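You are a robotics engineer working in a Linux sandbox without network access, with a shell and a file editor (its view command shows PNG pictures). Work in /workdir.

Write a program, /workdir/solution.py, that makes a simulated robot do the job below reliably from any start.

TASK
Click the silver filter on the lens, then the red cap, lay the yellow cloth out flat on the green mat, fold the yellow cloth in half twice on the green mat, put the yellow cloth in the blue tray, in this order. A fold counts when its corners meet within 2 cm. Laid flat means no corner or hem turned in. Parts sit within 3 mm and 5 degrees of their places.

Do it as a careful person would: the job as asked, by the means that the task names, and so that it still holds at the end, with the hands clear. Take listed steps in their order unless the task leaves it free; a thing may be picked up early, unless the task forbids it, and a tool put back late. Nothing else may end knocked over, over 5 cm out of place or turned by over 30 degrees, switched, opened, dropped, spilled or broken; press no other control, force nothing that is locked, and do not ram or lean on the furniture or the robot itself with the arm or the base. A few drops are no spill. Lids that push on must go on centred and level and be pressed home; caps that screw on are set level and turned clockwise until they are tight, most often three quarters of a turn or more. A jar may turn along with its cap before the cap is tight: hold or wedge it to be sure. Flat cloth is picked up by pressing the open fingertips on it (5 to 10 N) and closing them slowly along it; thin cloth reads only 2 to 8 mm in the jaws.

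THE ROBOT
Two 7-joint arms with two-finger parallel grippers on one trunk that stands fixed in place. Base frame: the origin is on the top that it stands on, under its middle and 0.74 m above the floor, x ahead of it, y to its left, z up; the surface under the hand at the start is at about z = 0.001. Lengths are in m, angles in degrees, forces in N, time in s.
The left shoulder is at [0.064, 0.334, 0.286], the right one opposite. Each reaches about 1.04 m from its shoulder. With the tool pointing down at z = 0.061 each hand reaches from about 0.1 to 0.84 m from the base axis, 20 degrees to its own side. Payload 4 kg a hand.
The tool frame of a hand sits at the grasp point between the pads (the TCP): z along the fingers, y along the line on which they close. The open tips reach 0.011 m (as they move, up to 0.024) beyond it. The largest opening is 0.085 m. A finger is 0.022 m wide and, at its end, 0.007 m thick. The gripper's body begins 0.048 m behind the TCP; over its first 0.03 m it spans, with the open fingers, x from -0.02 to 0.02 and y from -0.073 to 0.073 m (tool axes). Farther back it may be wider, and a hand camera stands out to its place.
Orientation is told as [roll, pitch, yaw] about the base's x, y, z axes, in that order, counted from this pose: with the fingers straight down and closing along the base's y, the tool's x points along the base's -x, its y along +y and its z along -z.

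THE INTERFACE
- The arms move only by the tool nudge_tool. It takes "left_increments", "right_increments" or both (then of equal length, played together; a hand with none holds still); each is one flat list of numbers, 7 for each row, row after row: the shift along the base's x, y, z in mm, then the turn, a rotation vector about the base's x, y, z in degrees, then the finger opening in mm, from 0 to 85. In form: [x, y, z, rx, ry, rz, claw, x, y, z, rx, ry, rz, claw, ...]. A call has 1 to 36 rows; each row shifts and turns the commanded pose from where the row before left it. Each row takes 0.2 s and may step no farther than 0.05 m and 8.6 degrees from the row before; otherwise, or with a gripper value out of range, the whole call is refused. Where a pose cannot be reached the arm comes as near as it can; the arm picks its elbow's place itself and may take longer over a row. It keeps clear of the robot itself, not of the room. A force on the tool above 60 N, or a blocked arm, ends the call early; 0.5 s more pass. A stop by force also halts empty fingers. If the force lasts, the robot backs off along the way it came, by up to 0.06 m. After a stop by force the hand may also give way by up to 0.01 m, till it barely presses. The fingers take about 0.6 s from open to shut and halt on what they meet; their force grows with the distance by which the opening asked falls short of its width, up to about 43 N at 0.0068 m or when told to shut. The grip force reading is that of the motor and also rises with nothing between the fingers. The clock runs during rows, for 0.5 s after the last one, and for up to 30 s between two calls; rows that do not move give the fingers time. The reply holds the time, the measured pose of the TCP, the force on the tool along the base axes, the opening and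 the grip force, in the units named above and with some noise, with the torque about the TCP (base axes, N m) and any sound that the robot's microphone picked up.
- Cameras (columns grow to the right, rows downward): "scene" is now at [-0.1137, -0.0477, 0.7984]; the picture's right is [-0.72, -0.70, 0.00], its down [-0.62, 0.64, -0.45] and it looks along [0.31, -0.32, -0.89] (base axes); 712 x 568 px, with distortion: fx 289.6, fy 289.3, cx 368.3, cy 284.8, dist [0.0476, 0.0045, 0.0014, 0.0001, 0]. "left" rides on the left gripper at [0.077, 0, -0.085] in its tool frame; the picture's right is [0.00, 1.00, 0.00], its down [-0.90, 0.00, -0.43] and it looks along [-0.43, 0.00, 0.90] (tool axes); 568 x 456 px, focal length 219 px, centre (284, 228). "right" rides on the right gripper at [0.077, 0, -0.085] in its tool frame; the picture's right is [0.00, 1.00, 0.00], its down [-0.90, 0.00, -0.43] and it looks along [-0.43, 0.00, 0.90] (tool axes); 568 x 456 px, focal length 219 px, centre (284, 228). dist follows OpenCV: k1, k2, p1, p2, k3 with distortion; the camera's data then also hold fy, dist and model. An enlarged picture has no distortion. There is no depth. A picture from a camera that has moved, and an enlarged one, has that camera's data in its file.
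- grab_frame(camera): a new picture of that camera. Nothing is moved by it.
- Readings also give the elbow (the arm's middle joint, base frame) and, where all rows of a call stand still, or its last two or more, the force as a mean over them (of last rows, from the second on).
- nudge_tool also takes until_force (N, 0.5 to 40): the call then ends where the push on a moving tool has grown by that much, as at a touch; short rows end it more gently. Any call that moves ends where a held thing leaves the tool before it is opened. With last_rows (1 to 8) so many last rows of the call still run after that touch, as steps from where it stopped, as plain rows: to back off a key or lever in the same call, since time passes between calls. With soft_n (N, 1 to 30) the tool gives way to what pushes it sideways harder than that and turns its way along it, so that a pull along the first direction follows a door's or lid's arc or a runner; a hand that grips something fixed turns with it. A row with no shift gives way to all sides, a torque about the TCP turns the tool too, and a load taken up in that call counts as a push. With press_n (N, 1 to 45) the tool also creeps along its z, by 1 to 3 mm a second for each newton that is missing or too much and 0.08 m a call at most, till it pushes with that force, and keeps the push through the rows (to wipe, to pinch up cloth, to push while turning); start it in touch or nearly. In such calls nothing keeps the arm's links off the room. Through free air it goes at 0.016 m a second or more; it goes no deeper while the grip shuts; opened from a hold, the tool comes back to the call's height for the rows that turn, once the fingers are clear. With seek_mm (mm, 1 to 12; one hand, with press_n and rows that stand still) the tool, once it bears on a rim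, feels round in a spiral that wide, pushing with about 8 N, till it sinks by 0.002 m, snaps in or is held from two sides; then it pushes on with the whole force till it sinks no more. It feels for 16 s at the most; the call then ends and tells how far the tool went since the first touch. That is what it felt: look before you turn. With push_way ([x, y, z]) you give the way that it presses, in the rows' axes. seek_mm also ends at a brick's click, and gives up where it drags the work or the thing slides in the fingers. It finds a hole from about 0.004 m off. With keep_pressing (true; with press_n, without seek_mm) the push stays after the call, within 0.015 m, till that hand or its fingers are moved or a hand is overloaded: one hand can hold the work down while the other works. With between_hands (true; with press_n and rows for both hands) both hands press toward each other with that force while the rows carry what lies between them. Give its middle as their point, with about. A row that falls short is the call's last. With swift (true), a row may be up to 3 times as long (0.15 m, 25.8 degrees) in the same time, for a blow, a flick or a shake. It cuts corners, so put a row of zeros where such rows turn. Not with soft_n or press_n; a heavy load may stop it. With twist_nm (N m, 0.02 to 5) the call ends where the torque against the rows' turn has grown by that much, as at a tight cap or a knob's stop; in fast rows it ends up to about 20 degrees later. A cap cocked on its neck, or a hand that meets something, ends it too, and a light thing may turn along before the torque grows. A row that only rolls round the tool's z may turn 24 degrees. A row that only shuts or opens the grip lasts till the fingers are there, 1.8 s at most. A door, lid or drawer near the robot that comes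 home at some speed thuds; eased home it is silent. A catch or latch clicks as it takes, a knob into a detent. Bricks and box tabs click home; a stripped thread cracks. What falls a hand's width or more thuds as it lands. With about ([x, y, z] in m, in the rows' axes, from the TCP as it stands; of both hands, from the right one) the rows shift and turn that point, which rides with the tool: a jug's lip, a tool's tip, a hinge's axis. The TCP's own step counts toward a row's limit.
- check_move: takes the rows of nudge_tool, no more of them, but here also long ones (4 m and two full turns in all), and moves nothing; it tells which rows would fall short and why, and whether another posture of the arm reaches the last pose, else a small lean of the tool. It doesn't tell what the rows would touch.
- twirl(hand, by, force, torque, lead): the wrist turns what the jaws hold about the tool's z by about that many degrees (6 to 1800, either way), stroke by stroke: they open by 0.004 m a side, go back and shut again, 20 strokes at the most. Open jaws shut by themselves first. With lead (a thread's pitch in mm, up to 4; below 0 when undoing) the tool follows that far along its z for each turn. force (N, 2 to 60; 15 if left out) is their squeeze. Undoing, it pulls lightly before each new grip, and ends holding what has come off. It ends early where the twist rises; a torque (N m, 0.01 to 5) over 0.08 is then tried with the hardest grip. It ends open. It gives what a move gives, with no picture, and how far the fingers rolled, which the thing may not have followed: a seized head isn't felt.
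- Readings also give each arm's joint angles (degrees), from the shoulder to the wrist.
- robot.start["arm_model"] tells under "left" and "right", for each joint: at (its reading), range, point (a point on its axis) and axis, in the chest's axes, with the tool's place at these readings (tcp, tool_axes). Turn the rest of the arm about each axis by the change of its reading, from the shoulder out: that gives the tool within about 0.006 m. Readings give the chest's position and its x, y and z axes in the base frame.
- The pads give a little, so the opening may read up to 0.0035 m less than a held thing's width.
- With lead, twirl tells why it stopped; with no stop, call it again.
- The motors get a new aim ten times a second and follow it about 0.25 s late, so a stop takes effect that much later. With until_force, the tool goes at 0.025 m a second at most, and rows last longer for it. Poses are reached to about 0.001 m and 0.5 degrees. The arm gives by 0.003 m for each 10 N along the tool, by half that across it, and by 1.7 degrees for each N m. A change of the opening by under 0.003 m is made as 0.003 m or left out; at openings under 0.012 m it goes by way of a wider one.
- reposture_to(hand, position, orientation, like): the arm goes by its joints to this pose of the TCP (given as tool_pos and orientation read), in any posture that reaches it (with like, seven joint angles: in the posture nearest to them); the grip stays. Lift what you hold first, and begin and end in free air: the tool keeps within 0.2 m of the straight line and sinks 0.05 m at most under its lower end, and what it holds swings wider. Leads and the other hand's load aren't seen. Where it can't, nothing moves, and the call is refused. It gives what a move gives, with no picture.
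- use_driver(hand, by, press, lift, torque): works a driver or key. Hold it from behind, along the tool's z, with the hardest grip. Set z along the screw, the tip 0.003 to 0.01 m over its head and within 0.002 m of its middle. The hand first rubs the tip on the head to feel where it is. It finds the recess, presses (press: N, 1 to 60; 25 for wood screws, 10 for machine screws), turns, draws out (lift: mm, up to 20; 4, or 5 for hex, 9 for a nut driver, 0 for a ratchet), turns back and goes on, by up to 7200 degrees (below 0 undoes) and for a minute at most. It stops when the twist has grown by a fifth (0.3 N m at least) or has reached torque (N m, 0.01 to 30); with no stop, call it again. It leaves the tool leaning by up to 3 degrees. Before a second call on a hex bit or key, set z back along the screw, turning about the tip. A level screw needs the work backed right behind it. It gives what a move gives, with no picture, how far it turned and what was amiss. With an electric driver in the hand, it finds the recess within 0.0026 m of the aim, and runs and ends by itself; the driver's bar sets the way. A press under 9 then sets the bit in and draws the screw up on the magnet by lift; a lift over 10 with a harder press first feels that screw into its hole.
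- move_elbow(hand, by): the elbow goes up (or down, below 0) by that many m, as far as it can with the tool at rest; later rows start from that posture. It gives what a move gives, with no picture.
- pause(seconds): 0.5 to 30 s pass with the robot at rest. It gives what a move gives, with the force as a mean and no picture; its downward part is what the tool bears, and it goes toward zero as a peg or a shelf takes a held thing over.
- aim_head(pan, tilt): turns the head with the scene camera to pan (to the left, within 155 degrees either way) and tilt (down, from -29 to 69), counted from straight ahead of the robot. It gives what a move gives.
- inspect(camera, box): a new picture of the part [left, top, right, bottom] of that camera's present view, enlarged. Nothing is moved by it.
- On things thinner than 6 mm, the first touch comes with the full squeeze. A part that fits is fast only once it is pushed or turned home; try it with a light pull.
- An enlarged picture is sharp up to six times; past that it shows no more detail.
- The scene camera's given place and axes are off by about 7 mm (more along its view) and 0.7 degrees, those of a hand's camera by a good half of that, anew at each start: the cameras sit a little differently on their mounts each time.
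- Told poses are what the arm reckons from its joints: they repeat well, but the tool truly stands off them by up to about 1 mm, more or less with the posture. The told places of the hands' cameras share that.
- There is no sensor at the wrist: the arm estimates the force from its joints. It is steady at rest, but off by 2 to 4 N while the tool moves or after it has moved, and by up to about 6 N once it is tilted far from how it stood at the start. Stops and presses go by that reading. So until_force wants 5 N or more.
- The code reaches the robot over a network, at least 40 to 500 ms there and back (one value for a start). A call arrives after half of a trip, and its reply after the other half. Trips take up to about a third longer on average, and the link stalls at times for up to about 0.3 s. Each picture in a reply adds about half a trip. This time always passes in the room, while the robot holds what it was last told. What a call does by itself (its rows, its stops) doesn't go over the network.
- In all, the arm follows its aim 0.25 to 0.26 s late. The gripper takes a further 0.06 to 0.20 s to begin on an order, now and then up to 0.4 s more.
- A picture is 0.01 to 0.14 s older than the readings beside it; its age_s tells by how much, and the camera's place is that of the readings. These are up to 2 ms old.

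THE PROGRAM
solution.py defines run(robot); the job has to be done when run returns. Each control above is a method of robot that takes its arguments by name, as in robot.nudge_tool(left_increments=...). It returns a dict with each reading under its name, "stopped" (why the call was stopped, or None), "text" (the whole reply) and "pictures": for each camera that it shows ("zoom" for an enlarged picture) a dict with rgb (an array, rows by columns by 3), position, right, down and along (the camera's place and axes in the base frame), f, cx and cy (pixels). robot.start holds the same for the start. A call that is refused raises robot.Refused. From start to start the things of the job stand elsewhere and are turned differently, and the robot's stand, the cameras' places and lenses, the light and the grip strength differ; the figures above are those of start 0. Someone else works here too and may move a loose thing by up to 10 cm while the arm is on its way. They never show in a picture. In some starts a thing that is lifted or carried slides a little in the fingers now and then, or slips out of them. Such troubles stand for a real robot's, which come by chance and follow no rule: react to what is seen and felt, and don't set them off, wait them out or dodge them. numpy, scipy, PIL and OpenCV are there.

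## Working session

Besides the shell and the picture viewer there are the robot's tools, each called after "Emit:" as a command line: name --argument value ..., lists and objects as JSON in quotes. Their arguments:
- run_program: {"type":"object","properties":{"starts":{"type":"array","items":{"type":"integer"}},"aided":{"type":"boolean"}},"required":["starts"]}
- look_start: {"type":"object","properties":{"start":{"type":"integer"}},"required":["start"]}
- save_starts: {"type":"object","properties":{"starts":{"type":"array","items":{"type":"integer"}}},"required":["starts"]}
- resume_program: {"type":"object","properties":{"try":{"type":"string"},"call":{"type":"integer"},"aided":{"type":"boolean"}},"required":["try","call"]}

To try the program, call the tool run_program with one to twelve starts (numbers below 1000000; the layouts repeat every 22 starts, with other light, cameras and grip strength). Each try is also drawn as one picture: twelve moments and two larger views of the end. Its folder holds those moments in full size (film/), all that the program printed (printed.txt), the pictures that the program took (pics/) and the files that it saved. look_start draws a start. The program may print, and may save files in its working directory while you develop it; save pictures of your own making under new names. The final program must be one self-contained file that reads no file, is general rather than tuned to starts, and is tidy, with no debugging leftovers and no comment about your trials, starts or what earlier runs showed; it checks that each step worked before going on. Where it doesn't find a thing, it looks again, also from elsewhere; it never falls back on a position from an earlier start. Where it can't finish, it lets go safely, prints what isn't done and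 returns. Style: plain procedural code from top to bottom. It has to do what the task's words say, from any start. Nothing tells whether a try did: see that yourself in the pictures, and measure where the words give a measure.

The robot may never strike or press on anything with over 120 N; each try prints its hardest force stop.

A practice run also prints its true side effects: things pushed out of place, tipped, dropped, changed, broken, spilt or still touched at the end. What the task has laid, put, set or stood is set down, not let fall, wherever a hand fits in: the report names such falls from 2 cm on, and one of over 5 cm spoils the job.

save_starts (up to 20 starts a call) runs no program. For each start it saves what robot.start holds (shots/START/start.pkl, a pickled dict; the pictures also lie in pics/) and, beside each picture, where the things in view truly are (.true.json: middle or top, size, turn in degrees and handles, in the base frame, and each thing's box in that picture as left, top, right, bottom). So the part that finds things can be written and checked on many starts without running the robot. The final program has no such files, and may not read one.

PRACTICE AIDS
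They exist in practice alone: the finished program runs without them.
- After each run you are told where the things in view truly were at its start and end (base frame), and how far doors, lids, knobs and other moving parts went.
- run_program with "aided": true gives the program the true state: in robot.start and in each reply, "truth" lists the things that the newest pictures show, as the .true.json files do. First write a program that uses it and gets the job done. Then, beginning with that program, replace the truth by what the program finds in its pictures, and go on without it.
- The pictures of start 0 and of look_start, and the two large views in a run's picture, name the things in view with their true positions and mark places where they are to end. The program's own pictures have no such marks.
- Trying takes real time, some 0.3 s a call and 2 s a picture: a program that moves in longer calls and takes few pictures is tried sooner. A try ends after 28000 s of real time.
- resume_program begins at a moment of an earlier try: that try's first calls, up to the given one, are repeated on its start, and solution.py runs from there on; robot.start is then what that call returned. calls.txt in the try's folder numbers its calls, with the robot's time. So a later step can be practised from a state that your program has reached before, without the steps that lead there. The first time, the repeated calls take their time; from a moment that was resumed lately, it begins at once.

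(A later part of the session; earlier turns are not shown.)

View /workdir/my/m.png

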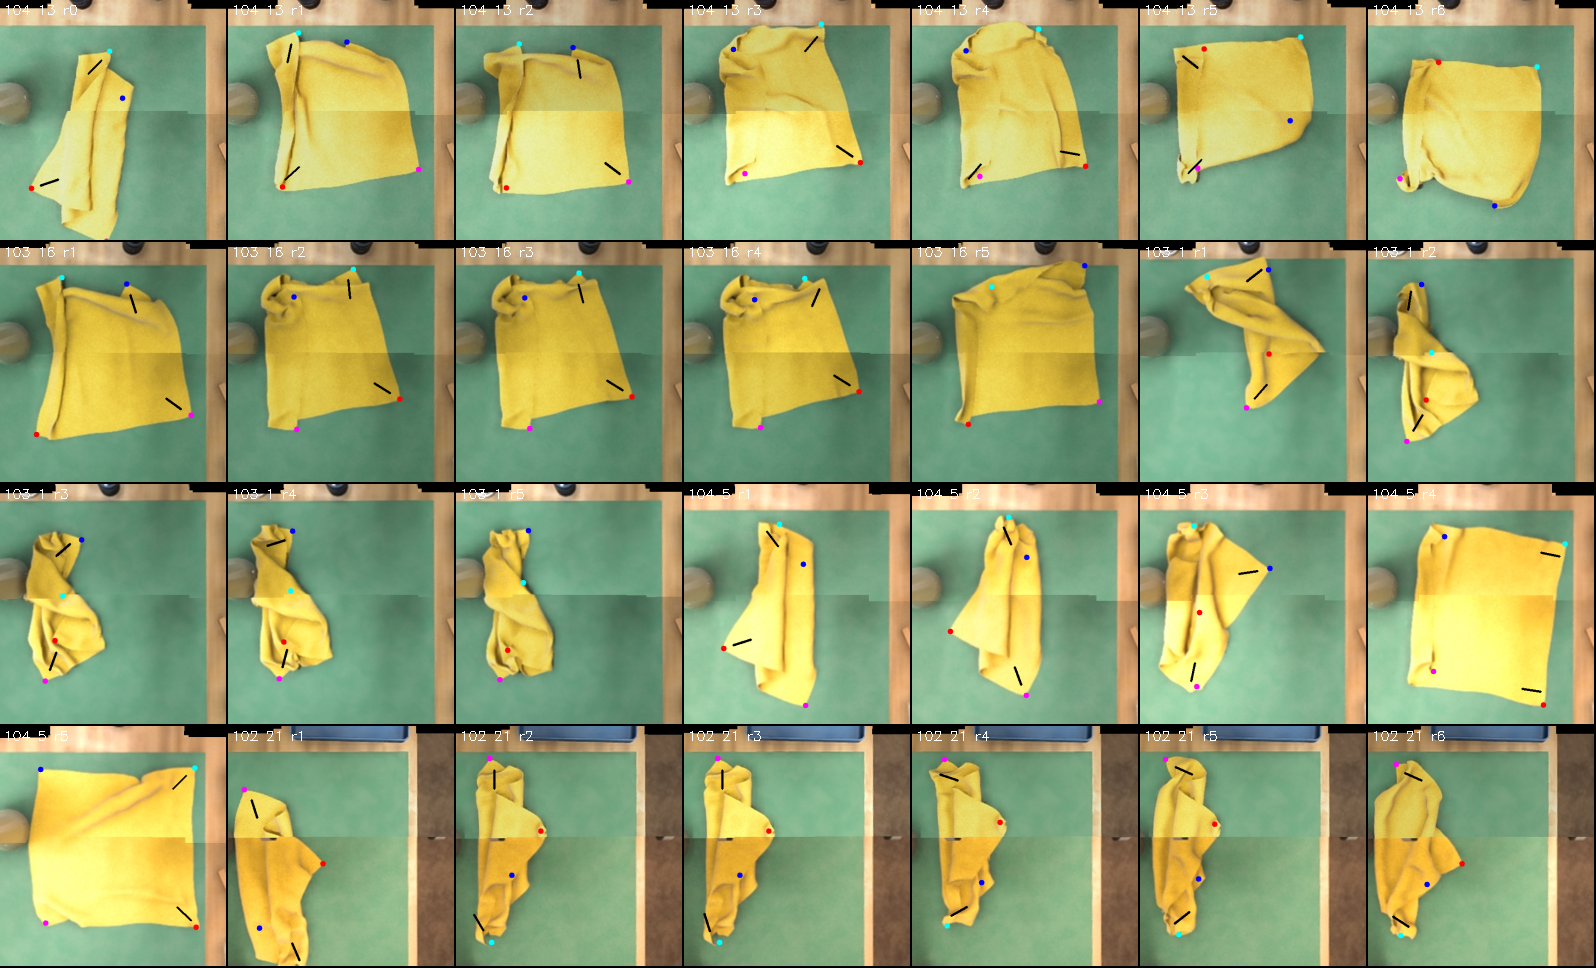

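```bash
cd /workdir; grep -hE -A1 "^ +(draw_open|lay_out|fold\w*|into_tray) " runs/{083,101,102,103,104}_*/log.txt | grep -vE "^--" | awk '/miss/{print substr($0,1,150)}' | head -40; echo; for f in runs/{083,101,102,103,104}_*/log.txt; do grep -B2 -E "TROUBLE.*cloth has slipped" $f | grep -vE "see_cloth|^--" | cut -c1-170 | sed "s|^|${f:5:3}_${f:14:2} |"; done; grep -hcE "^ +draw_open" runs/{083,101,102,103,104}_*/log.txt | paste -sd+ | bc
```

```text
miss ['right']    ! 576.0 ["right hand out of reach, approached as far as the arm can: row 1 (row 1: the arm would meet the robot's body; short by 0.0
    draw_open [(386,-496,238,0,0),(297,-244,156,0,0)] miss ['right'] miss ['right'] [27, 27]
    draw_open [(143,-502,105,-3,12),(256,-257,133,0,0)] miss ['right'] miss ['right'] miss ['right']   TROUBLE 312 the fingers did not catch the cloth
    lay_out [(396,-493,277,0,0),(350,-204,98,0,0)] miss ['right'] [37, 24]
    fold [(425,-502,268,0,0),(425,-255,268,0,0)] miss ['right', 'left'] miss ['right'] [44, 24]
    draw_open [(469,-367,106,1,-3),(151,-297,194,-15,-4)] miss ['right'] [27, 20]
    draw_open [(166,-227,186,-21,-2),(202,35,127,0,0)] miss ['left'] miss ['left'] [32, 40]
    draw_open [(138,-538,102,-1,6),(271,-304,129,0,0)] miss ['right'] [24, 28]
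    draw_open [(265,-479,151,0,0),(359,-244,121,0,0)] miss ['left'] miss ['left'] [32, 24]
    draw_open [(429,-505,215,0,0),(428,-222,-41,0,0)] miss ['left'] miss ['left'] [28, 28]
    draw_open [(383,-468,228,0,0),(339,-200,-8,0,0)] miss ['right'] [19, 30]
    draw_open [(437,-508,46,0,0),(428,-219,132,0,0)] miss ['right'] miss ['right'] [31, 27]
    draw_open [(341,-351,125,0,0),(478,-224,-37,5,-4)] miss ['right'] [39, 62]
    draw_open [(98,-536,108,-3,9),(223,-299,129,0,0)] miss ['right'] [20, 33]
    draw_open [(103,-529,110,-3,8),(222,-312,141,0,0)] miss ['right'] [23, 36]
    draw_open [(416,-425,241,0,0),(325,-231,155,0,0)] miss ['left'] [26, 23]
    draw_open [(172,-450,138,-11,10),(144,-195,266,0,0)] miss ['right'] [43, 36]
    draw_open [(167,-227,187,-21,-2),(202,35,127,0,0)] miss ['left'] [73, 35]
    draw_open [(375,-429,233,0,0),(284,-203,134,0,0)] miss ['right'] miss ['right'] [32, 29]
    draw_open [(375,-428,239,0,0),(303,-212,186,6,1)] miss ['right'] miss ['right'] miss ['right']   TROUBLE 291 the fingers did not catch the cloth [
    draw_open [(96,-473,85,2,21),(257,-253,118,0,0)] miss ['right'] [24, 32]
    draw_open [(160,-494,145,-10,7),(153,-227,164,0,0)] miss ['right'] miss ['right'] [35, 49]
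    lay_out [(382,-491,274,0,0),(343,-194,96,0,0)] miss ['left'] [21, 21]
    draw_open [(454,-308,50,0,0),(303,-194,225,0,0)] miss ['left'] miss ['left'] miss ['left']   TROUBLE 420 the fingers did not catch the cloth [([0.
    draw_open [(389,-434,236,0,0),(316,-201,140,0,0)] miss ['right'] miss ['right'] miss ['right']   TROUBLE 339 the fingers did not catch the cloth [
    draw_open [(166,-449,108,-6,17),(232,-224,218,0,0)] miss ['right'] [21, 80]
    draw_open [(440,-513,47,0,0),(430,-227,136,0,0)] miss ['right'] [35, 32]

083_0/     draw_open [(386,-496,238,0,0),(297,-244,156,0,0)] miss ['right'] miss ['right'] [27, 27]
083_0/    ! 827.4 ['stopped in row 5 (right hand): the held thing left the tool; the commanded pose is now the measured one']
083_0/   TROUBLE 827 the cloth has slipped from the fingers [([0.392,-0.507,0.08,238,0,0],0.0007,0.0),([0.295,-0.236,0.08,155,0,0],0.0024,6.7)]
083_21 [47]
083_21    ! 594.3 ['the left upper arm leant on something, up to 50 N', 'hardest press of base, trunk or arm so far: 57 N', 'stopped in row 30 (left hand): the arm was blocked (
083_21   TROUBLE 594 the cloth has slipped from the fingers [([0.36,-0.45,0.3,180,0,0],0.0853,0.1),([0.364,0.394,0.024,66,0,1],0.0047,33.9)]
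083_3/     draw_open [(138,-538,102,-1,6),(271,-304,129,0,0)] miss ['right'] [24, 28]
083_3/    ! 220.0 ['stopped in row 21 (right hand): the held thing left the tool; the commanded pose is now the measured one']
083_3/   TROUBLE 220 the cloth has slipped from the fingers [([0.351,-0.507,0.241,140,0,0],0.0004,0.1),([0.355,-0.223,0.239,168,0,0],0.0028,10.2)]
083_3/     draw_open [(371,-379,271,0,0),(151,-247,241,-1,-3)] [28, 36]
083_3/    ! 411.5 ['stopped in row 3 (right hand): the held thing left the tool; the commanded pose is now the measured one']
083_3/   TROUBLE 412 the cloth has slipped from the fingers [([0.461,-0.505,0.28,208,0,0],0.0,30.1),([0.453,-0.226,0.277,178,5,-7],0.0032,7.0)]
083_3/     draw_open [(161,-486,132,-8,9),(162,-209,226,0,0)] [36, 28]
083_3/    ! 1052.3 ['stopped in row 30 (left hand): the held thing left the tool; the commanded pose is now the measured one']
083_3/   TROUBLE 1052 the cloth has slipped from the fingers [([0.484,-0.508,0.318,133,0,0],0.0028,9.6),([0.484,-0.222,0.317,227,9,-12],0.0008,0.1)]
083_7/     draw_open [(383,-468,228,0,0),(339,-200,-8,0,0)] miss ['right'] [19, 30]
083_7/    ! 848.9 ['stopped in row 3 (right hand): the held thing left the tool; the commanded pose is now the measured one']
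083_7/   TROUBLE 849 the cloth has slipped from the fingers [([0.386,-0.474,0.078,228,0,0],0.0008,0.0),([0.339,-0.195,0.078,-8,0,0],0.0027,6.4)]
083_7/     draw_open [(402,-439,54,0,0),(342,-217,137,0,0)] [34, 30]
083_7/   TROUBLE 922 the cloth has slipped from the fingers [([0.154,-0.45,0.016,41,-11,13],0.0,25.8),([0.153,-0.21,0.014,124,0,0],0.0023,5.2)]
101_1/     fold [(432,-520,270,0,0),(431,-253,270,0,0)] [31, 88]
101_1/    ! 352.1 ['stopped in row 3 (left hand): the held thing left the tool; the commanded pose is now the measured one']
101_1/   TROUBLE 352 the cloth has slipped from the fingers [([0.443,-0.52,0.052,271,-2,0],0.0027,8.1),([0.443,-0.253,0.05,271,-1,0],0.0,23.1)]
101_5/     draw_open [(172,-487,118,-6,11),(229,-224,-37,0,0)] [21, 38]
101_5/    ! 175.6 ['stopped in row 4 (right hand): the held thing left the tool; the commanded pose is now the measured one']
101_5/   TROUBLE 176 the cloth has slipped from the fingers [([0.17,-0.497,0.08,118,-2,3],0.0007,0.1),([0.233,-0.215,0.08,-37,0,0],0.0032,6.2)]
101_5/     fold [(353,-203,356,12,-1),(458,-198,176,-6,0)] [28, 245]
101_5/    ! 589.7 ['stopped in row 3 (left hand): the held thing left the tool; the commanded pose is now the measured one']
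101_5/   TROUBLE 590 the cloth has slipped from the fingers [([0.353,-0.198,0.055,355,8,0],0.0024,9.2),([0.458,-0.193,0.057,175,-6,-5],0.0,24.6)]
101_9/     draw_open [(98,-536,108,-3,9),(223,-299,129,0,0)] miss ['right'] [20, 33]
101_9/    ! 204.2 ['stopped in row 3 (right hand): the held thing left the tool; the commanded pose is now the measured one']
101_9/   TROUBLE 204 the cloth has slipped from the fingers [([0.097,-0.535,0.035,108,-2,5],0.0,35.5),([0.223,-0.299,0.032,128,0,0],0.0033,9.2)]
102_12     draw_open [(141,-426,106,-7,23),(291,-201,122,0,0)] [28, 32]
102_12   TROUBLE 179 the cloth has slipped from the fingers [([0.141,-0.426,0.078,106,-10,15],0.0008,35.6),([0.291,-0.201,0.075,122,0,0],0.0032,8.9)]
102_21     draw_open [(167,-227,187,-21,-2),(202,35,127,0,0)] miss ['left'] [73, 35]
102_21    ! 179.9 ['stopped in row 5 (left hand): the held thing left the tool; the commanded pose is now the measured one']
102_21   TROUBLE 180 the cloth has slipped from the fingers [([0.165,-0.239,0.08,187,-12,-10],0.0045,7.7),([0.204,0.047,0.08,127,0,0],0.0,24.5)]
103_1/     draw_open [(77,-461,95,-2,21),(266,-266,114,0,0)] [31, 31]
103_1/    ! 123.7 ['stopped in row 26 (right hand): the held thing left the tool; the commanded pose is now the measured one']
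103_1/   TROUBLE 124 the cloth has slipped from the fingers [([0.363,-0.525,0.249,148,0,0],0.0007,0.0),([0.364,-0.24,0.248,167,1,-1],0.0031,6.0)]
103_16     draw_open [(385,-422,58,0,0),(311,-222,195,3,1)] [23, 27]
103_16    ! 350.1 ['stopped in row 3 (right hand): the held thing left the tool; the commanded pose is now the measured one']
103_16   TROUBLE 350 the cloth has slipped from the fingers [([0.384,-0.422,0.032,58,0,0],0.0,23.3),([0.311,-0.222,0.032,195,1,1],0.0023,28.7)]
103_8/     draw_open [(122,-495,128,-9,12),(156,-233,241,0,0)] [32, 38]
103_8/    ! 294.4 ['stopped in row 5 (left hand): the held thing left the tool; the commanded pose is now the measured one']
103_8/   TROUBLE 294 the cloth has slipped from the fingers [([0.12,-0.51,0.081,129,-3,5],0.0032,13.1),([0.16,-0.223,0.08,241,0,0],0.0,33.3)]
104_5/     draw_open [(172,-487,118,-6,11),(228,-223,142,0,0)] [35, 35]
104_5/    ! 103.1 ['stopped in row 4 (right hand): the held thing left the tool; the commanded pose is now the measured one']
104_5/   TROUBLE 103 the cloth has slipped from the fingers [([0.17,-0.497,0.08,117,-2,3],0.0,22.4),([0.232,-0.215,0.08,142,0,1],0.0032,7.6)]
104_5/     draw_open [(166,-449,108,-6,17),(232,-224,218,0,0)] miss ['right'] [21, 80]
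104_5/    ! 173.2 ['stopped in row 6 (right hand): the held thing left the tool; the commanded pose is now the measured one']
104_5/   TROUBLE 173 the cloth has slipped from the fingers [([0.162,-0.462,0.078,108,-5,8],0.0003,0.1),([0.236,-0.212,0.076,218,0,0],0.0053,19.7)]bash: bc: command not found
```

```bash
cd /workdir; ls; wc -l src/*.py; cat src/a_motion.py
```

```text
__pycache__
dev
my
pics
runs
shots
solution.py
src
start0
  182 src/a_motion.py
  182 src/b_camera.py
  328 src/c_parts.py
  161 src/d_cloth_vision.py
  372 src/e_cloth.py
   65 src/f_main.py
 1290 total
"""Click the filter and the cap on the lens, lay the cloth flat, fold it twice and put it in the tray.

A hand's pose is [x, y, z, yaw, lean x, lean y]: the place of the shut fingertips, the turn about the
vertical (0: closing along y) and the way that the fingers lean from straight down, in degrees.
"""
from itertools import permutations, product

import cv2
import numpy as np
from scipy.optimize import least_squares
from scipy.spatial import cKDTree
from scipy.spatial.transform import Rotation

HANDS = ('right', 'left')
FOOT = {'right': np.array([0.06, -0.33]), 'left': np.array([0.06, 0.33])}
SHOULDER_Z, UPPER_ARM, FOREARM, WRIST_TO_TIP, TCP_TO_TIP = 0.286, 0.421, 0.314, 0.334, 0.024
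DOWN = np.diag([-1.0, 1.0, -1.0])
UP = np.array([0.0, 0.0, 1.0])

robot = None
readings = {}
opening = {}


class Trouble(Exception):
    """A step went wrong."""


# ---------------------------------------------------------------- geometry

def unit(degrees):
    return np.array([np.cos(np.radians(degrees)), np.sin(np.radians(degrees))])


def heading(v):
    return float(np.degrees(np.arctan2(v[1], v[0])))


def length(v):
    return float(np.linalg.norm(v))


def direction(v):
    return np.asarray(v, float) / max(length(v), 1e-9)


def wrapped(degrees):
    return (degrees + 180) % 360 - 180


def other(hand):
    return HANDS[1 - HANDS.index(hand)]


def tool_axes(pose):
    lean, spin = (cv2.Rodrigues(np.radians(turn))[0] for turn in ([pose[5], -pose[4], 0.0], [0.0, 0.0, pose[3]]))
    return lean @ spin @ DOWN


def shifted(pose, xy=(0, 0), z=0.0):
    return pose + [xy[0], xy[1], z, 0, 0, 0]


def at_height(pose, z):
    return shifted(pose, z=z - pose[2])


def tip_shortfall(width):
    """How much higher the fingertips stand at this opening (mm) than when shut, in m."""
    return 0.057 * (0.9947 - np.sqrt(1 - ((width / 2 - 5.86) / 57) ** 2))


# ---------------------------------------------------------------- the arms

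def arm_points(hand, pose):
    """Shoulder, elbow and wrist for this pose with the elbow up, and by how much it overtaxes the joints."""
    fingers = tool_axes(pose)[:, 2]
    shoulder = np.array([*FOOT[hand], SHOULDER_Z])
    wrist = pose[:3] - WRIST_TO_TIP * fingers
    span = length(wrist - shoulder)
    along = (wrist - shoulder) / span
    reach = np.clip((UPPER_ARM ** 2 - FOREARM ** 2 + span ** 2) / (2 * span), 0, UPPER_ARM)
    elbow = shoulder + reach * along + np.sqrt(UPPER_ARM ** 2 - reach ** 2) * direction(UP - along[2] * along)
    bend = np.degrees(np.arccos(np.clip(direction(wrist - elbow) @ fingers, -1, 1)))
    spin = pose[3] - heading(along)
    excess = np.maximum([(0.254 - span) / 0.004, (span - 0.71) / 0.002, (bend - 108) / 2,
                         (0.17 - length((wrist - shoulder)[:2])) / 0.005, (abs(spin - 180) - 170) / 1.5], 0)
    return shoulder, elbow, wrist, excess


def azimuth(hand, pose):
    return heading(pose[:2] - WRIST_TO_TIP * tool_axes(pose)[:2, 2] - FOOT[hand])


def wound(hand, pose):
    """The same pose with its yaw counted within the travel of the last joint."""
    pose = np.array(pose, float)
    pose[3] -= 360 * np.floor((pose[3] - azimuth(hand, pose)) / 360)
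    return pose


def where(hand):
    axes = Rotation.from_euler('xyz', readings[hand + '_orientation'], degrees=True).as_matrix() @ DOWN
    fingers = axes[:, 2]
    lean = direction(fingers[:2]) * np.degrees(np.arccos(np.clip(-fingers[2], -1, 1)))
    pose = np.array([*(np.array(readings[hand + '_tool_pos']) + TCP_TO_TIP * fingers), 0, *lean])
    spin = tool_axes(pose).T @ axes
    last_joint = readings[hand + '_joint angles'][6] * (1 if hand == 'right' else -1)
    about = azimuth(hand, pose) + 180 + last_joint
    pose[3] = about + wrapped(heading([spin[1, 1], spin[0, 1]]) - about)
    return pose


def note(reply):
    readings.update(reply)
    return reply


def rows_through(ways, step, turn=8.0):
    """Rows that take the hands in step through their lists of poses; a seventh number sets the opening."""
    last = {hand: where(hand) for hand in ways}
    grip = dict(opening)
    rows = {hand: [] for hand in ways}
    for goals in zip(*ways.values()):
        count = 1
        for hand, goal in zip(ways, goals):
            change = goal[:6] - last[hand]
            swing = np.hypot(change[3], 1.2 * length(change[4:]))
            count = max(count, np.ceil(length(change[:3]) / step), np.ceil(swing / turn))
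        for hand, goal in zip(ways, goals):
            grip[hand] = goal[6] if len(goal) > 6 else grip[hand]
            poses = np.linspace(last[hand], goal[:6], int(count) + 1)
            for a, b in zip(poses, poses[1:]):
                before, after = tool_axes(a), tool_axes(b)
                shift = b[:3] - a[:3] - TCP_TO_TIP * (after - before)[:, 2]
                spin = Rotation.from_matrix(after @ before.T).as_rotvec(degrees=True)
                rows[hand].append([*(1000 * shift), *spin, grip[hand]])
            last[hand] = goal[:6]
    return rows


def increments(rows, first=0):
    return {hand + '_increments': [float(v) for row in rows[hand][first:first + 36] for v in row] for hand in rows}


def play(rows, **options):
    """Runs the rows; tells whether they all ran."""
    for first in range(0, len(next(iter(rows.values()))), 36):
        reply = note(robot.nudge_tool(**increments(rows, first), **options))
        for hand in rows:
            opening[hand] = rows[hand][first:first + 36][-1][6]
        if reply['stopped'] or 'out of reach' in reply['text']:
            return False
    return True


def move(ways, step=0.04, **options):
    return play(rows_through(ways, step), **options)


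def gripping(pose, width):
    return np.append(pose[:6], width)


def elbow_up_joints(hand, pose):
    shoulder, elbow, wrist, _ = arm_points(hand, pose)
    turn = azimuth(hand, pose)
    upper, fore, fingers = (np.degrees(np.arctan2(v[:2] @ unit(turn), v[2])) % 360
                            for v in (elbow - shoulder, wrist - elbow, tool_axes(pose)[:, 2]))
    sign = 1 if hand == 'right' else -1
    spin = np.clip(pose[3] - turn - 180, -172, 172)
    return [float(v) for v in (sign * turn, wrapped(upper), 0, wrapped(fore - upper), 0, fingers - fore, sign * spin)]


def swing(hand, pose):
    """Through free air to the pose, with the elbow up."""
    axes = tool_axes(pose)
    note(robot.reposture_to(hand=hand, position=[float(v) for v in pose[:3] - TCP_TO_TIP * axes[:, 2]],
                            orientation=[float(v) for v in Rotation.from_matrix(axes @ DOWN).as_euler('xyz', True)],
                            like=elbow_up_joints(hand, pose)))
    if length(readings[hand + '_elbow'] - arm_points(hand, pose)[1]) > 0.08:
        note(robot.move_elbow(hand=hand, by=0.3))
```

```bash
cd /workdir; cat src/e_cloth.py
```

```text
# ---------------------------------------------------------------- holding the cloth

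LAYER = 0.85      # the cloth's thickness under the fingertips, in mm
NO_WAY = np.zeros(2)


def surroundings():
    """What the hands must not meet while they work on the mat and over the tray."""
    points = bench['clutter']
    points = points[(outside(bench['mat'], points[:, :2]) > 0.02) & (outside(bench['tray'], points[:, :2]) > 0.02)]
    stack = column([*bench['lens'], 0], [*bench['lens'], STACK_TOP['cap']], 0.025)
    behind_tray = bench['tray'][1] + np.sign(bench['tray'][1] - bench['mat'][1]) * (bench['tray'][4] / 2 + 0.03)
    wall = np.mgrid[-0.2:0.6:0.015, 0:1, 0:0.6:0.015].reshape(3, -1).T + [0, behind_tray, 0]
    return cKDTree(np.vstack([robot_surfaces(), points, stack, wall]))


def plan_pinches(spots, slack=0, later=()):
    """A cost and poses for pinching at each hand's spot, which is a place and the way into the cloth.

    The jaws close along that way, give or take `slack` degrees. `later` lists goals, as for `guide`, whose yaws
    count from these poses."""
    obstacles = surroundings()
    options = {}
    for hand, (place, inward) in spots.items():
        found = []
        for off in np.arange(-slack, slack + 1, 10):
            for yaw in (heading(inward) + off + 90, heading(inward) + off - 90):
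                poses = [wound(hand, [*place, 0.002, yaw, *(lean * unit(yaw))]) for lean in range(-36, 37, 3)]
                costs = [crowding(hand, [pose, at_height(pose, 0.1)], obstacles) + (length(pose[4:]) / 20) ** 2 for pose in poses]
                best, extra = np.argmin(costs), (off / 30) ** 2
                for goal in later:
                    wanted = {hand: np.array([*goal[hand][:3], poses[best][3] + goal[hand][3], 0, 0])}
                    there = eased(wanted, wanted, obstacles)[hand]
                    extra += crowding(hand, [there], obstacles) + (length(there - wanted[hand]) / 30) ** 2
                found += [(costs[i] + extra, poses[i]) for i in range(best % 2, len(poses), 2)]
        options[hand] = sorted(found, key=lambda option: option[0])[:20]
    choices = [dict(zip(spots, choice)) for choice in product(*options.values())]
    plans = [{hand: pose for hand, (_, pose) in choice.items()} for choice in choices]
    costs = [sum(cost for cost, _ in choice.values()) + 3 * np.sum(strains(plan, obstacles) ** 2) for choice, plan in zip(choices, plans)]
    return min(costs), plans[np.argmin(costs)]


def bite(layers):
    """How far inside a hem the inner finger stands, in mm."""
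    return 24 + 8 * layers


def hem_spot(outline, place, across, layers=1):
    """The spot for taking all layers of the hem at this place; `across` leads into the cloth."""
    offsets = outline - place
    under_fingers = (np.abs(offsets @ unit(heading(across) + 90)) < 0.012) & (np.abs(offsets @ across) < 0.04)
    return place + (min(offsets[under_fingers] @ across, default=0) + bite(layers) / 1000) * across, across


def jaw_way(pose, inward, width, layers=0):
    """Poses that shut the jaws step by step on the pose, the inner finger standing still on the cloth.

    The hand tilts so that the outer finger scrapes along the mat, under the lowest layer."""
    widths = [*np.linspace(width, 12, int(np.ceil((width - 12) / 7)) + 1), 0]
    tilts = np.degrees(np.arcsin(layers * LAYER / (np.maximum(widths, 12) + 7)))
    return [gripping(pose + [*(-inward * width / 2000), -tip_shortfall(width), 0, *(tilt * inward)], width)
            for width, tilt in zip(widths, tilts)]


def holds_cloth(hand, least=0.001):
    return opening[hand] == 0 and least < readings[hand + '_gripper_width'] < 0.025


def apart(poses):
    """The poses, drawn away from each other if the hands would be close."""
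    if len(poses) < 2:
        return poses
    between = (poses['left'] - poses['right'])[:2]
    extra = max(0.3 - length(between), 0) / 2 * direction(between)
    return {'right': shifted(poses['right'], -extra), 'left': shifted(poses['left'], extra)}


def hover(poses):
    """Brings the hands over their poses, and makes sure that the cloth still lies as it did."""
    for hand in HANDS:
        if hand not in poses or hand == 'left' and len(poses) == 2:
            park(hand)
    high = apart({hand: backed_off(pose, 0.17) for hand, pose in poses.items()})
    for hand, pose in eased(high, high, surroundings()).items():
        rise(hand)
        swing(hand, pose)
    move({hand: [gripping(backed_off(pose, 0.07), 48)] for hand, pose in poses.items()})
    if cloth_has_moved():
        raise Trouble('the cloth has been moved')


def pinch(poses, inwards, width, layers=1):
    """Presses the open fingertips on the cloth and closes them along it; a hand that misses tries again, harder."""
    hover(poses)
    hands = list(poses)
    for attempt in range(3):
        ways = {hand: jaw_way(shifted(poses[hand], z=0.002 + 0.001 * layers), inwards[hand], width, layers) for hand in hands}
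        move({hand: [way[0] + [0, 0, z, 0, 0, 0, 0] for z in (0.03, 0.012, 0.006, 0)] for hand, way in ways.items()})
        move({hand: way[:1] * 3 + way + way[-1:] for hand, way in ways.items()},
             press_n=8 + layers + 2 * attempt, push_way=[0, 0, -1])
        hands = [hand for hand in hands if not holds_cloth(hand, 0.0018)]
        if not hands:
            return
        let_go({hand: inwards[hand] for hand in hands}, width, 0.02, press_n=4, push_way=[0, 0, -1])
    raise Trouble('the fingers did not catch the cloth')


def let_go(inwards, width=46, lift=0.08, **options):
    ways = {hand: jaw_way(where(hand), inward, width)[::-1] for hand, inward in inwards.items()}
    move({hand: way[:1] * 3 + way + way[-1:] for hand, way in ways.items()}, **options)
    guide([{hand: shifted(where(hand), z=lift)[:4] for hand in inwards}], 0.04)


def guide(goals, step=0.016, **options):
    """Takes the hands through the goals: for each hand its fingertips' place, its yaw and, if given, its opening."""
    obstacles = surroundings()
    poses = {hand: where(hand) for hand in goals[0]}
    last, ways = dict(poses), {hand: [] for hand in poses}
    for goal in goals:
        ends = {hand: np.array([*goal[hand][:4], 0, 0], float) for hand in goal}
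        count = int(max(length((ends[hand] - last[hand])[:3]) for hand in goal) / 0.06) + 1
        for part in np.arange(1, count + 1) / count:
            wanted = {hand: (last[hand] + part * (ends[hand] - last[hand])) * [1, 1, 1, 1, 0, 0] for hand in goal}
            poses = eased(wanted, poses, obstacles)
            for hand in ways:
                ways[hand].append(np.append(poses[hand], goal[hand][4:]))
        last = ends
    return move(ways, step, **options)


def carry(goals, step=0.016, **options):
    if not (guide(goals, step, **options) or options) or not all(holds_cloth(hand) for hand in goals[0]):
        raise Trouble('the cloth has slipped from the fingers')


def abreast(middle, z, half, yaws, *width):
    """A goal for both hands, the left one `half` from the middle and the right one opposite."""
    return {hand: [*(middle + sign * half), z, yaws[hand], *width] for hand, sign in zip(HANDS, (-1, 1))}


def held_line():
    """The middle between the hands, the way from there to the left one, and their yaws."""
    right, left = (where(hand) for hand in HANDS)
    return (right[:2] + left[:2]) / 2, (left[:2] - right[:2]) / 2, {'right': right[3], 'left': left[3]}


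def clear_hands():
    """Both hands rise, and the left one draws back toward its side."""
    poses = {hand: at_height(where(hand), max(where(hand)[2], 0.18)) for hand in HANDS}
    aside = {'right': poses['right'], 'left': shifted(poses['left'], (0, np.clip(0.1 - poses['left'][1], 0, 0.15)))}
    guide([{hand: pose[:4] for hand, pose in goal.items()} for goal in (poses, aside)], 0.04)


def put_cloth_down():
    """After a mishap: the hands set down what they still hold, from high up on a slant, so that it does not heap."""
    holding = [hand for hand in HANDS if holds_cloth(hand)]
    if holding and where(holding[0])[2] > 0.09:
        middle, half, yaws = held_line()
        across = unit(heading(half) + 90)
        to_centre = np.array([bench['far'] - SIDE / 2, bench['lane']]) - middle
        guide([abreast(middle + (across @ to_centre + np.copysign(0.12, across @ to_centre)) * across, 0.04, half, yaws)])
    if holding:
        move({hand: [at_height(where(hand), 0.015)] for hand in holding}, 0.02, until_force=10)
    move({hand: [gripping(where(hand), max(opening[hand], 40))] for hand in HANDS})
    clear_hands()


# ---------------------------------------------------------------- laying the cloth flat

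NEAREST = 0.074      # how near to the camera mast the cloth can hang


def choose_workplace():
    """Where the cloth is to lie: its far hem, and its middle along y, straight ahead of what stands on the mat."""
    mat = bench['mat']
    lane = min((0.0, FOOT['right'][1], FOOT['left'][1]), key=lambda y: abs(y - mat[1]))
    edge = mat[0] + mat[3] / 2
    room = (mat[4] - SIDE) / 2 - 0.03
    away = np.sign(mat[1] - bench['lens'][1])
    lane = away * max(away * lane, away * bench['lens'][1] + SIDE / 2 + 0.08)
    bench.update(lane=np.clip(lane, mat[1] - room, mat[1] + room), far=np.clip(NEAREST + SIDE, edge - 0.02, edge - 0.005))


def tip_pairs(outline):
    """Pairs of tips for the right and the left hand, those first that look most like the ends of one hem.

    With each comes the turn that sets it across, and whether it is the clean far hem of a cloth that lies well open."""
    pairs = []
    for right, left in permutations(tips_of(outline), 2):
        across = left[0] - right[0]
        turn = wrapped(90 - heading(across))
        if length(across) > 0.16 and abs(turn) < 100:
            far = area_of(outline) > 0.55 and abs(turn) < 45 and unit(-turn) @ (right[0] - outline.mean(axis=0)) > 0.06
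            clean = far and 0.315 < length(across) < 0.365 and all(
                tip[3] and abs(wrapped(heading(tip[1]) + turn - way)) < 22 for tip, way in ((right, 135), (left, 225)))
            cost = (((length(across) - 0.34) / 0.035) ** 2 + (turn / 70) ** 2 - 6 * far - 3 * clean
                    + sum((max(tip[2] - 90, 0) / 15) ** 2 for tip in (right, left)))
            pairs.append((cost, {'right': right, 'left': left}, turn, clean))
    return [pair[1:] for pair in sorted(pairs, key=lambda pair: pair[0])]


def lay_along(track, turns, taut):
    """Stretches the held cloth, to this width at most, and takes it through the track's x and z."""
    middle, half, yaws = held_line()
    carry([abreast(middle, 0.08, half, yaws)])
    if length(half) < taut / 2:
        carry([abreast(middle, 0.08, direction(half) * taut / 2, yaws)], 0.003, until_force=7)
    half = np.array([0, length(held_line()[1]) - 0.002])
    yaws = {hand: yaws[hand] + turns[hand] for hand in HANDS}
    carry([abreast(np.array([x, bench['lane']]), z, half, yaws) for x, z in track])


def track_goals(track, turns, width):
    return [abreast(np.array([x, bench['lane']]), z, np.array([0, width / 2]), turns) for x, z in (track[1], track[-1])]


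def draw_open(tips, turn):
    """Lifts the cloth by two tips till it hangs free and lays it toward the robot; tells whether they were in reach.

    The way down is shallow at first, so that the mat combs the two free corners out to the far side."""
    far, turns = bench['far'], dict.fromkeys(HANDS, turn)
    track = [(0.3, 0.2), (far + 0.015, 0.34), (far + 0.015, 0.29), (far - 0.075, 0.247), (far - 0.218, 0.17),
             (max(far - 0.315, 0.125), 0.015)]
    spots = {}
    for hand, (tip, inward, *_) in tips.items():
        for depth in (0.045, 0.07, 0.095):
            spots[hand] = tip + depth * inward, inward
            if plan_pinches({hand: spots[hand]}, 40)[0] < 4:
                break
    cost, poses = plan_pinches(spots, 40, track_goals(track, turns, 0.27))
    if cost < 20:
        pinch(poses, dict.fromkeys(HANDS, NO_WAY), 48)
        lay_along(track, turns, 0.288)
        let_go(dict.fromkeys(HANDS, NO_WAY), 48, press_n=4, push_way=[0, 0, -1])
    return cost < 20


def lay_out(outline, tips):
    """Lifts the cloth by its far hem and lays it flat, away from the robot; tells whether the hem was in reach."""
    near, far = max(bench['far'] - SIDE, NEAREST), bench['far'] - 0.025
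    track = [(0.3, 0.3), (near, 0.36), (near, 0.335), (far - 0.02, 0.04), (far, 0.012), (far, 0.005)]
    inset, spots = 0.028, {}
    for hand, bend in zip(HANDS, (45, -45)):
        tip, way = tips[hand][0], heading(tips[hand][1])
        spots[hand] = hem_spot(outline, tip + inset * unit(way - bend), unit(way + bend))
    turns = {hand: wrapped(180 - heading(inward)) for hand, (_, inward) in spots.items()}
    cost, poses = plan_pinches(spots, 0, track_goals(track, turns, SIDE - 2 * inset))
    if cost < 20:
        pinch(poses, {hand: inward for hand, (_, inward) in spots.items()}, bite(1) + 8)
        lay_along(track, turns, SIDE - 2 * inset)
        let_go(dict.fromkeys(HANDS, unit(180)))
    return cost < 20


def open_further(outline, laid_out):
    """Lays the cloth out if it is ready for that and was not just laid out, else draws it open; tells which."""
    for tips, turn, clean in tip_pairs(outline)[:6]:
        if clean and not laid_out and lay_out(outline, tips):
            return True
        if draw_open(tips, turn):
            return False
    raise Trouble("the cloth's corners are out of reach")


# ---------------------------------------------------------------- folding

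def iron(corner, way, along, layers):
    """Flattens the curled hem at a corner: one finger pins the cloth, the other strokes outward as the jaws open."""
    plans = [plan_pinches({hand: (corner - 0.02 * way, way)}) for hand in HANDS]
    (hand, pose), = min(plans, key=lambda plan: plan[0])[1].items()
    pose = at_height(pose, MAT_Z + layers * LAYER / 1000)
    park(other(hand))
    rise(hand, 0.1)
    swing(hand, backed_off(pose, 0.1))
    for inset in (0.042, 0.012):
        stroke = jaw_way(shifted(placed(pose, corner + inset * along - 0.065 * way), z=0.003), -way, 85, -8)[-2::-1]
        move({hand: [stroke[0] + [0, 0, z, 0, 0, 0, 0] for z in (0.04, 0.012, 0.004)]}, 0.03)
        move({hand: stroke[:1] * 3 + stroke + stroke[-1:]}, press_n=7, push_way=[0, 0, -1])
        pat = placed(pose, corner + inset * along - 0.016 * way)
        move({hand: [shifted(where(hand), z=0.03)] + [gripping(shifted(pat, z=z), 6) for z in (0.035, 0.035, 0.035, 0.012, 0, 0, 0.035)]}, 0.012)


def fold(outline, times):
    """The first fold goes toward the robot, the second toward the tray."""
    corners = quadrangle(outline)
    order = (1, 2, 0, 3) if times == 1 else (3, 2, 0, 1) if bench['tray'][1] < bench['lane'] else (1, 0, 2, 3)
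    held, ends = (dict(zip(HANDS, corners[list(pair)])) for pair in (order[:2], order[2:]))
    way = direction(sum(ends.values()) - sum(held.values()))
    along = {hand: direction(held[other(hand)] - held[hand]) for hand in HANDS}
    insets = {hand: 0.025 if times == 2 and held[hand][0] > corners[:, 0].mean() else 0.045 for hand in HANDS}
    spots = {hand: hem_spot(outline, held[hand] + insets[hand] * along[hand], way, times) for hand in HANDS}
    cost, poses = plan_pinches(spots, 0, [{hand: [*(spots[hand][0] + 0.15 * way), 0.012, 0] for hand in HANDS}])
    if cost > 40:
        raise Trouble("the cloth's corners are out of reach")
    pinch(poses, dict.fromkeys(HANDS, way), bite(times) + 8, times)

    def targets(expected, within):
        return {hand: see_corner(hand, expected[hand], way - along[hand], within) for hand in HANDS}

    def between(ends):
        return sum(ends[hand] + insets[hand] * along[hand] for hand in HANDS) / 2

    # Lifted straight up, the cloth draws its other end along, into easy reach.
    middle, half, yaws = held_line()
    back = 0.025 if times == 2 else np.clip(bench['far'] + 0.014 - middle[0], 0, 0.15)
    carry([abreast(middle - back * way, 0.23 + 0.005 * times, half, yaws)], 0.02)
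    ends = targets({hand: held[hand] + (0.205 - back) * way for hand in HANDS}, 0.06)
    carry([abreast(between(ends) - 0.175 * way, 0.13, half, yaws)], 0.02)
    ends = targets(ends, 0.04)
    half = direction(ends['left'] - ends['right']) * length(half)
    way = direction(way - (way @ direction(half)) * direction(half))
    landing = between(ends) - (0.021 + 0.007 * times) * way
    if times == 1:      # The lower layer is left to peep out where the next fold is taken up, or the fingers would miss it.
        landing += [0, 0.008 * np.sign(bench['tray'][1] - bench['lane'])]

    def stroke(steps):
        return [abreast(landing + ahead / 1000 * way, MAT_Z + 0.002 * times + z / 1000, half, yaws, *width) for ahead, z, *width in steps]

    carry(stroke([(-100, 107), (0, 7)]))
    # The rear finger tips the standing hem over.
    guide(stroke([(4, 7, 12), (14, 14, 24), (26, 28, 30), (30, 50, 30)]), 0.009)
    clear_hands()
    for hand, sign in zip(HANDS, (1, -1)):
        iron(ends[hand], way, sign * direction(half), 2 * times)


# ---------------------------------------------------------------- into the tray

def drag_track(start, pointing, tray, hand):
    """Goals that draw the folded cloth by a corner along a diagonal of the tray; the hand turns as the cloth does."""
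    toward = np.sign(tray[1] - start[1])
    sideways = -1 if tray[0] + 0.18 < bench['far'] else 1
    diagonal = unit(heading([sideways, toward]) + tray[2])
    end = tray[:2] + 0.098 * diagonal
    entry = end - (0.32 if sideways < 0 else 0.22) * diagonal
    corners = [start, (start + entry) / 2 * [0, 1] + [max(start[0], entry[0]), 0], entry, end]
    goals, turn, tail = [], 0.0, start - 0.155 * pointing
    for place in np.vstack([np.linspace(a, b, int(length(b - a) / 0.04) + 2)[1:] for a, b in zip(corners, corners[1:])]):
        turn += wrapped(heading(place - tail) - heading(pointing))
        pointing = direction(place - tail)
        tail = place - 0.155 * pointing
        goals.append({hand: [*place, min(0.055, 0.02 + length(place - start) / 5, 0.012 + length(place - end) * 0.6), turn]})
    return goals


def lies_in_tray():
    tray, pic = see_tray()
    outline = cloth_outline([pic], tray[:2], TRAY_RIM_Z)
    return outline is not None and outside(tray, outline).max() < 0.002


def into_tray(outline):
    """Squeezes the tip where the four corners meet and draws the cloth over the rim, so that its layers stay on each other."""
    tray = see_tray()[0]
    hand = 'right' if tray[1] < bench['lane'] else 'left'
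    corners = quadrangle(outline)
    tip, *beside = corners[[0, 1, 3]] if hand == 'right' else corners[[3, 2, 0]]
    inward = direction(sum(direction(corner - tip) for corner in beside))
    place = tip + 0.024 * inward
    goals = drag_track(place, -inward, tray, hand)
    cost, poses = plan_pinches({hand: (place, unit(heading(inward) + 90))}, 0, goals[2::4] + goals[-1:])
    if cost > 40:
        raise Trouble('the cloth or the tray is out of reach')
    pinch(poses, {hand: NO_WAY}, 85)
    yaw = where(hand)[3]
    carry([{hand: [*goal[hand][:3], yaw + goal[hand][3]]} for goal in goals], 0.02)
    # The fingers let go, and pat the tip's ridge flat.
    x, y, _, yaw = where(hand)[:4]
    steps = [(3, 0), (3, 12), (3, 30), (50, 30), (50, 6), (50, 6), (50, 6), (5, 6), (60, 6)]
    guide([{hand: [x, y, TRAY_FLOOR_Z + z / 1000, yaw, width]} for z, width in steps], 0.009)
```

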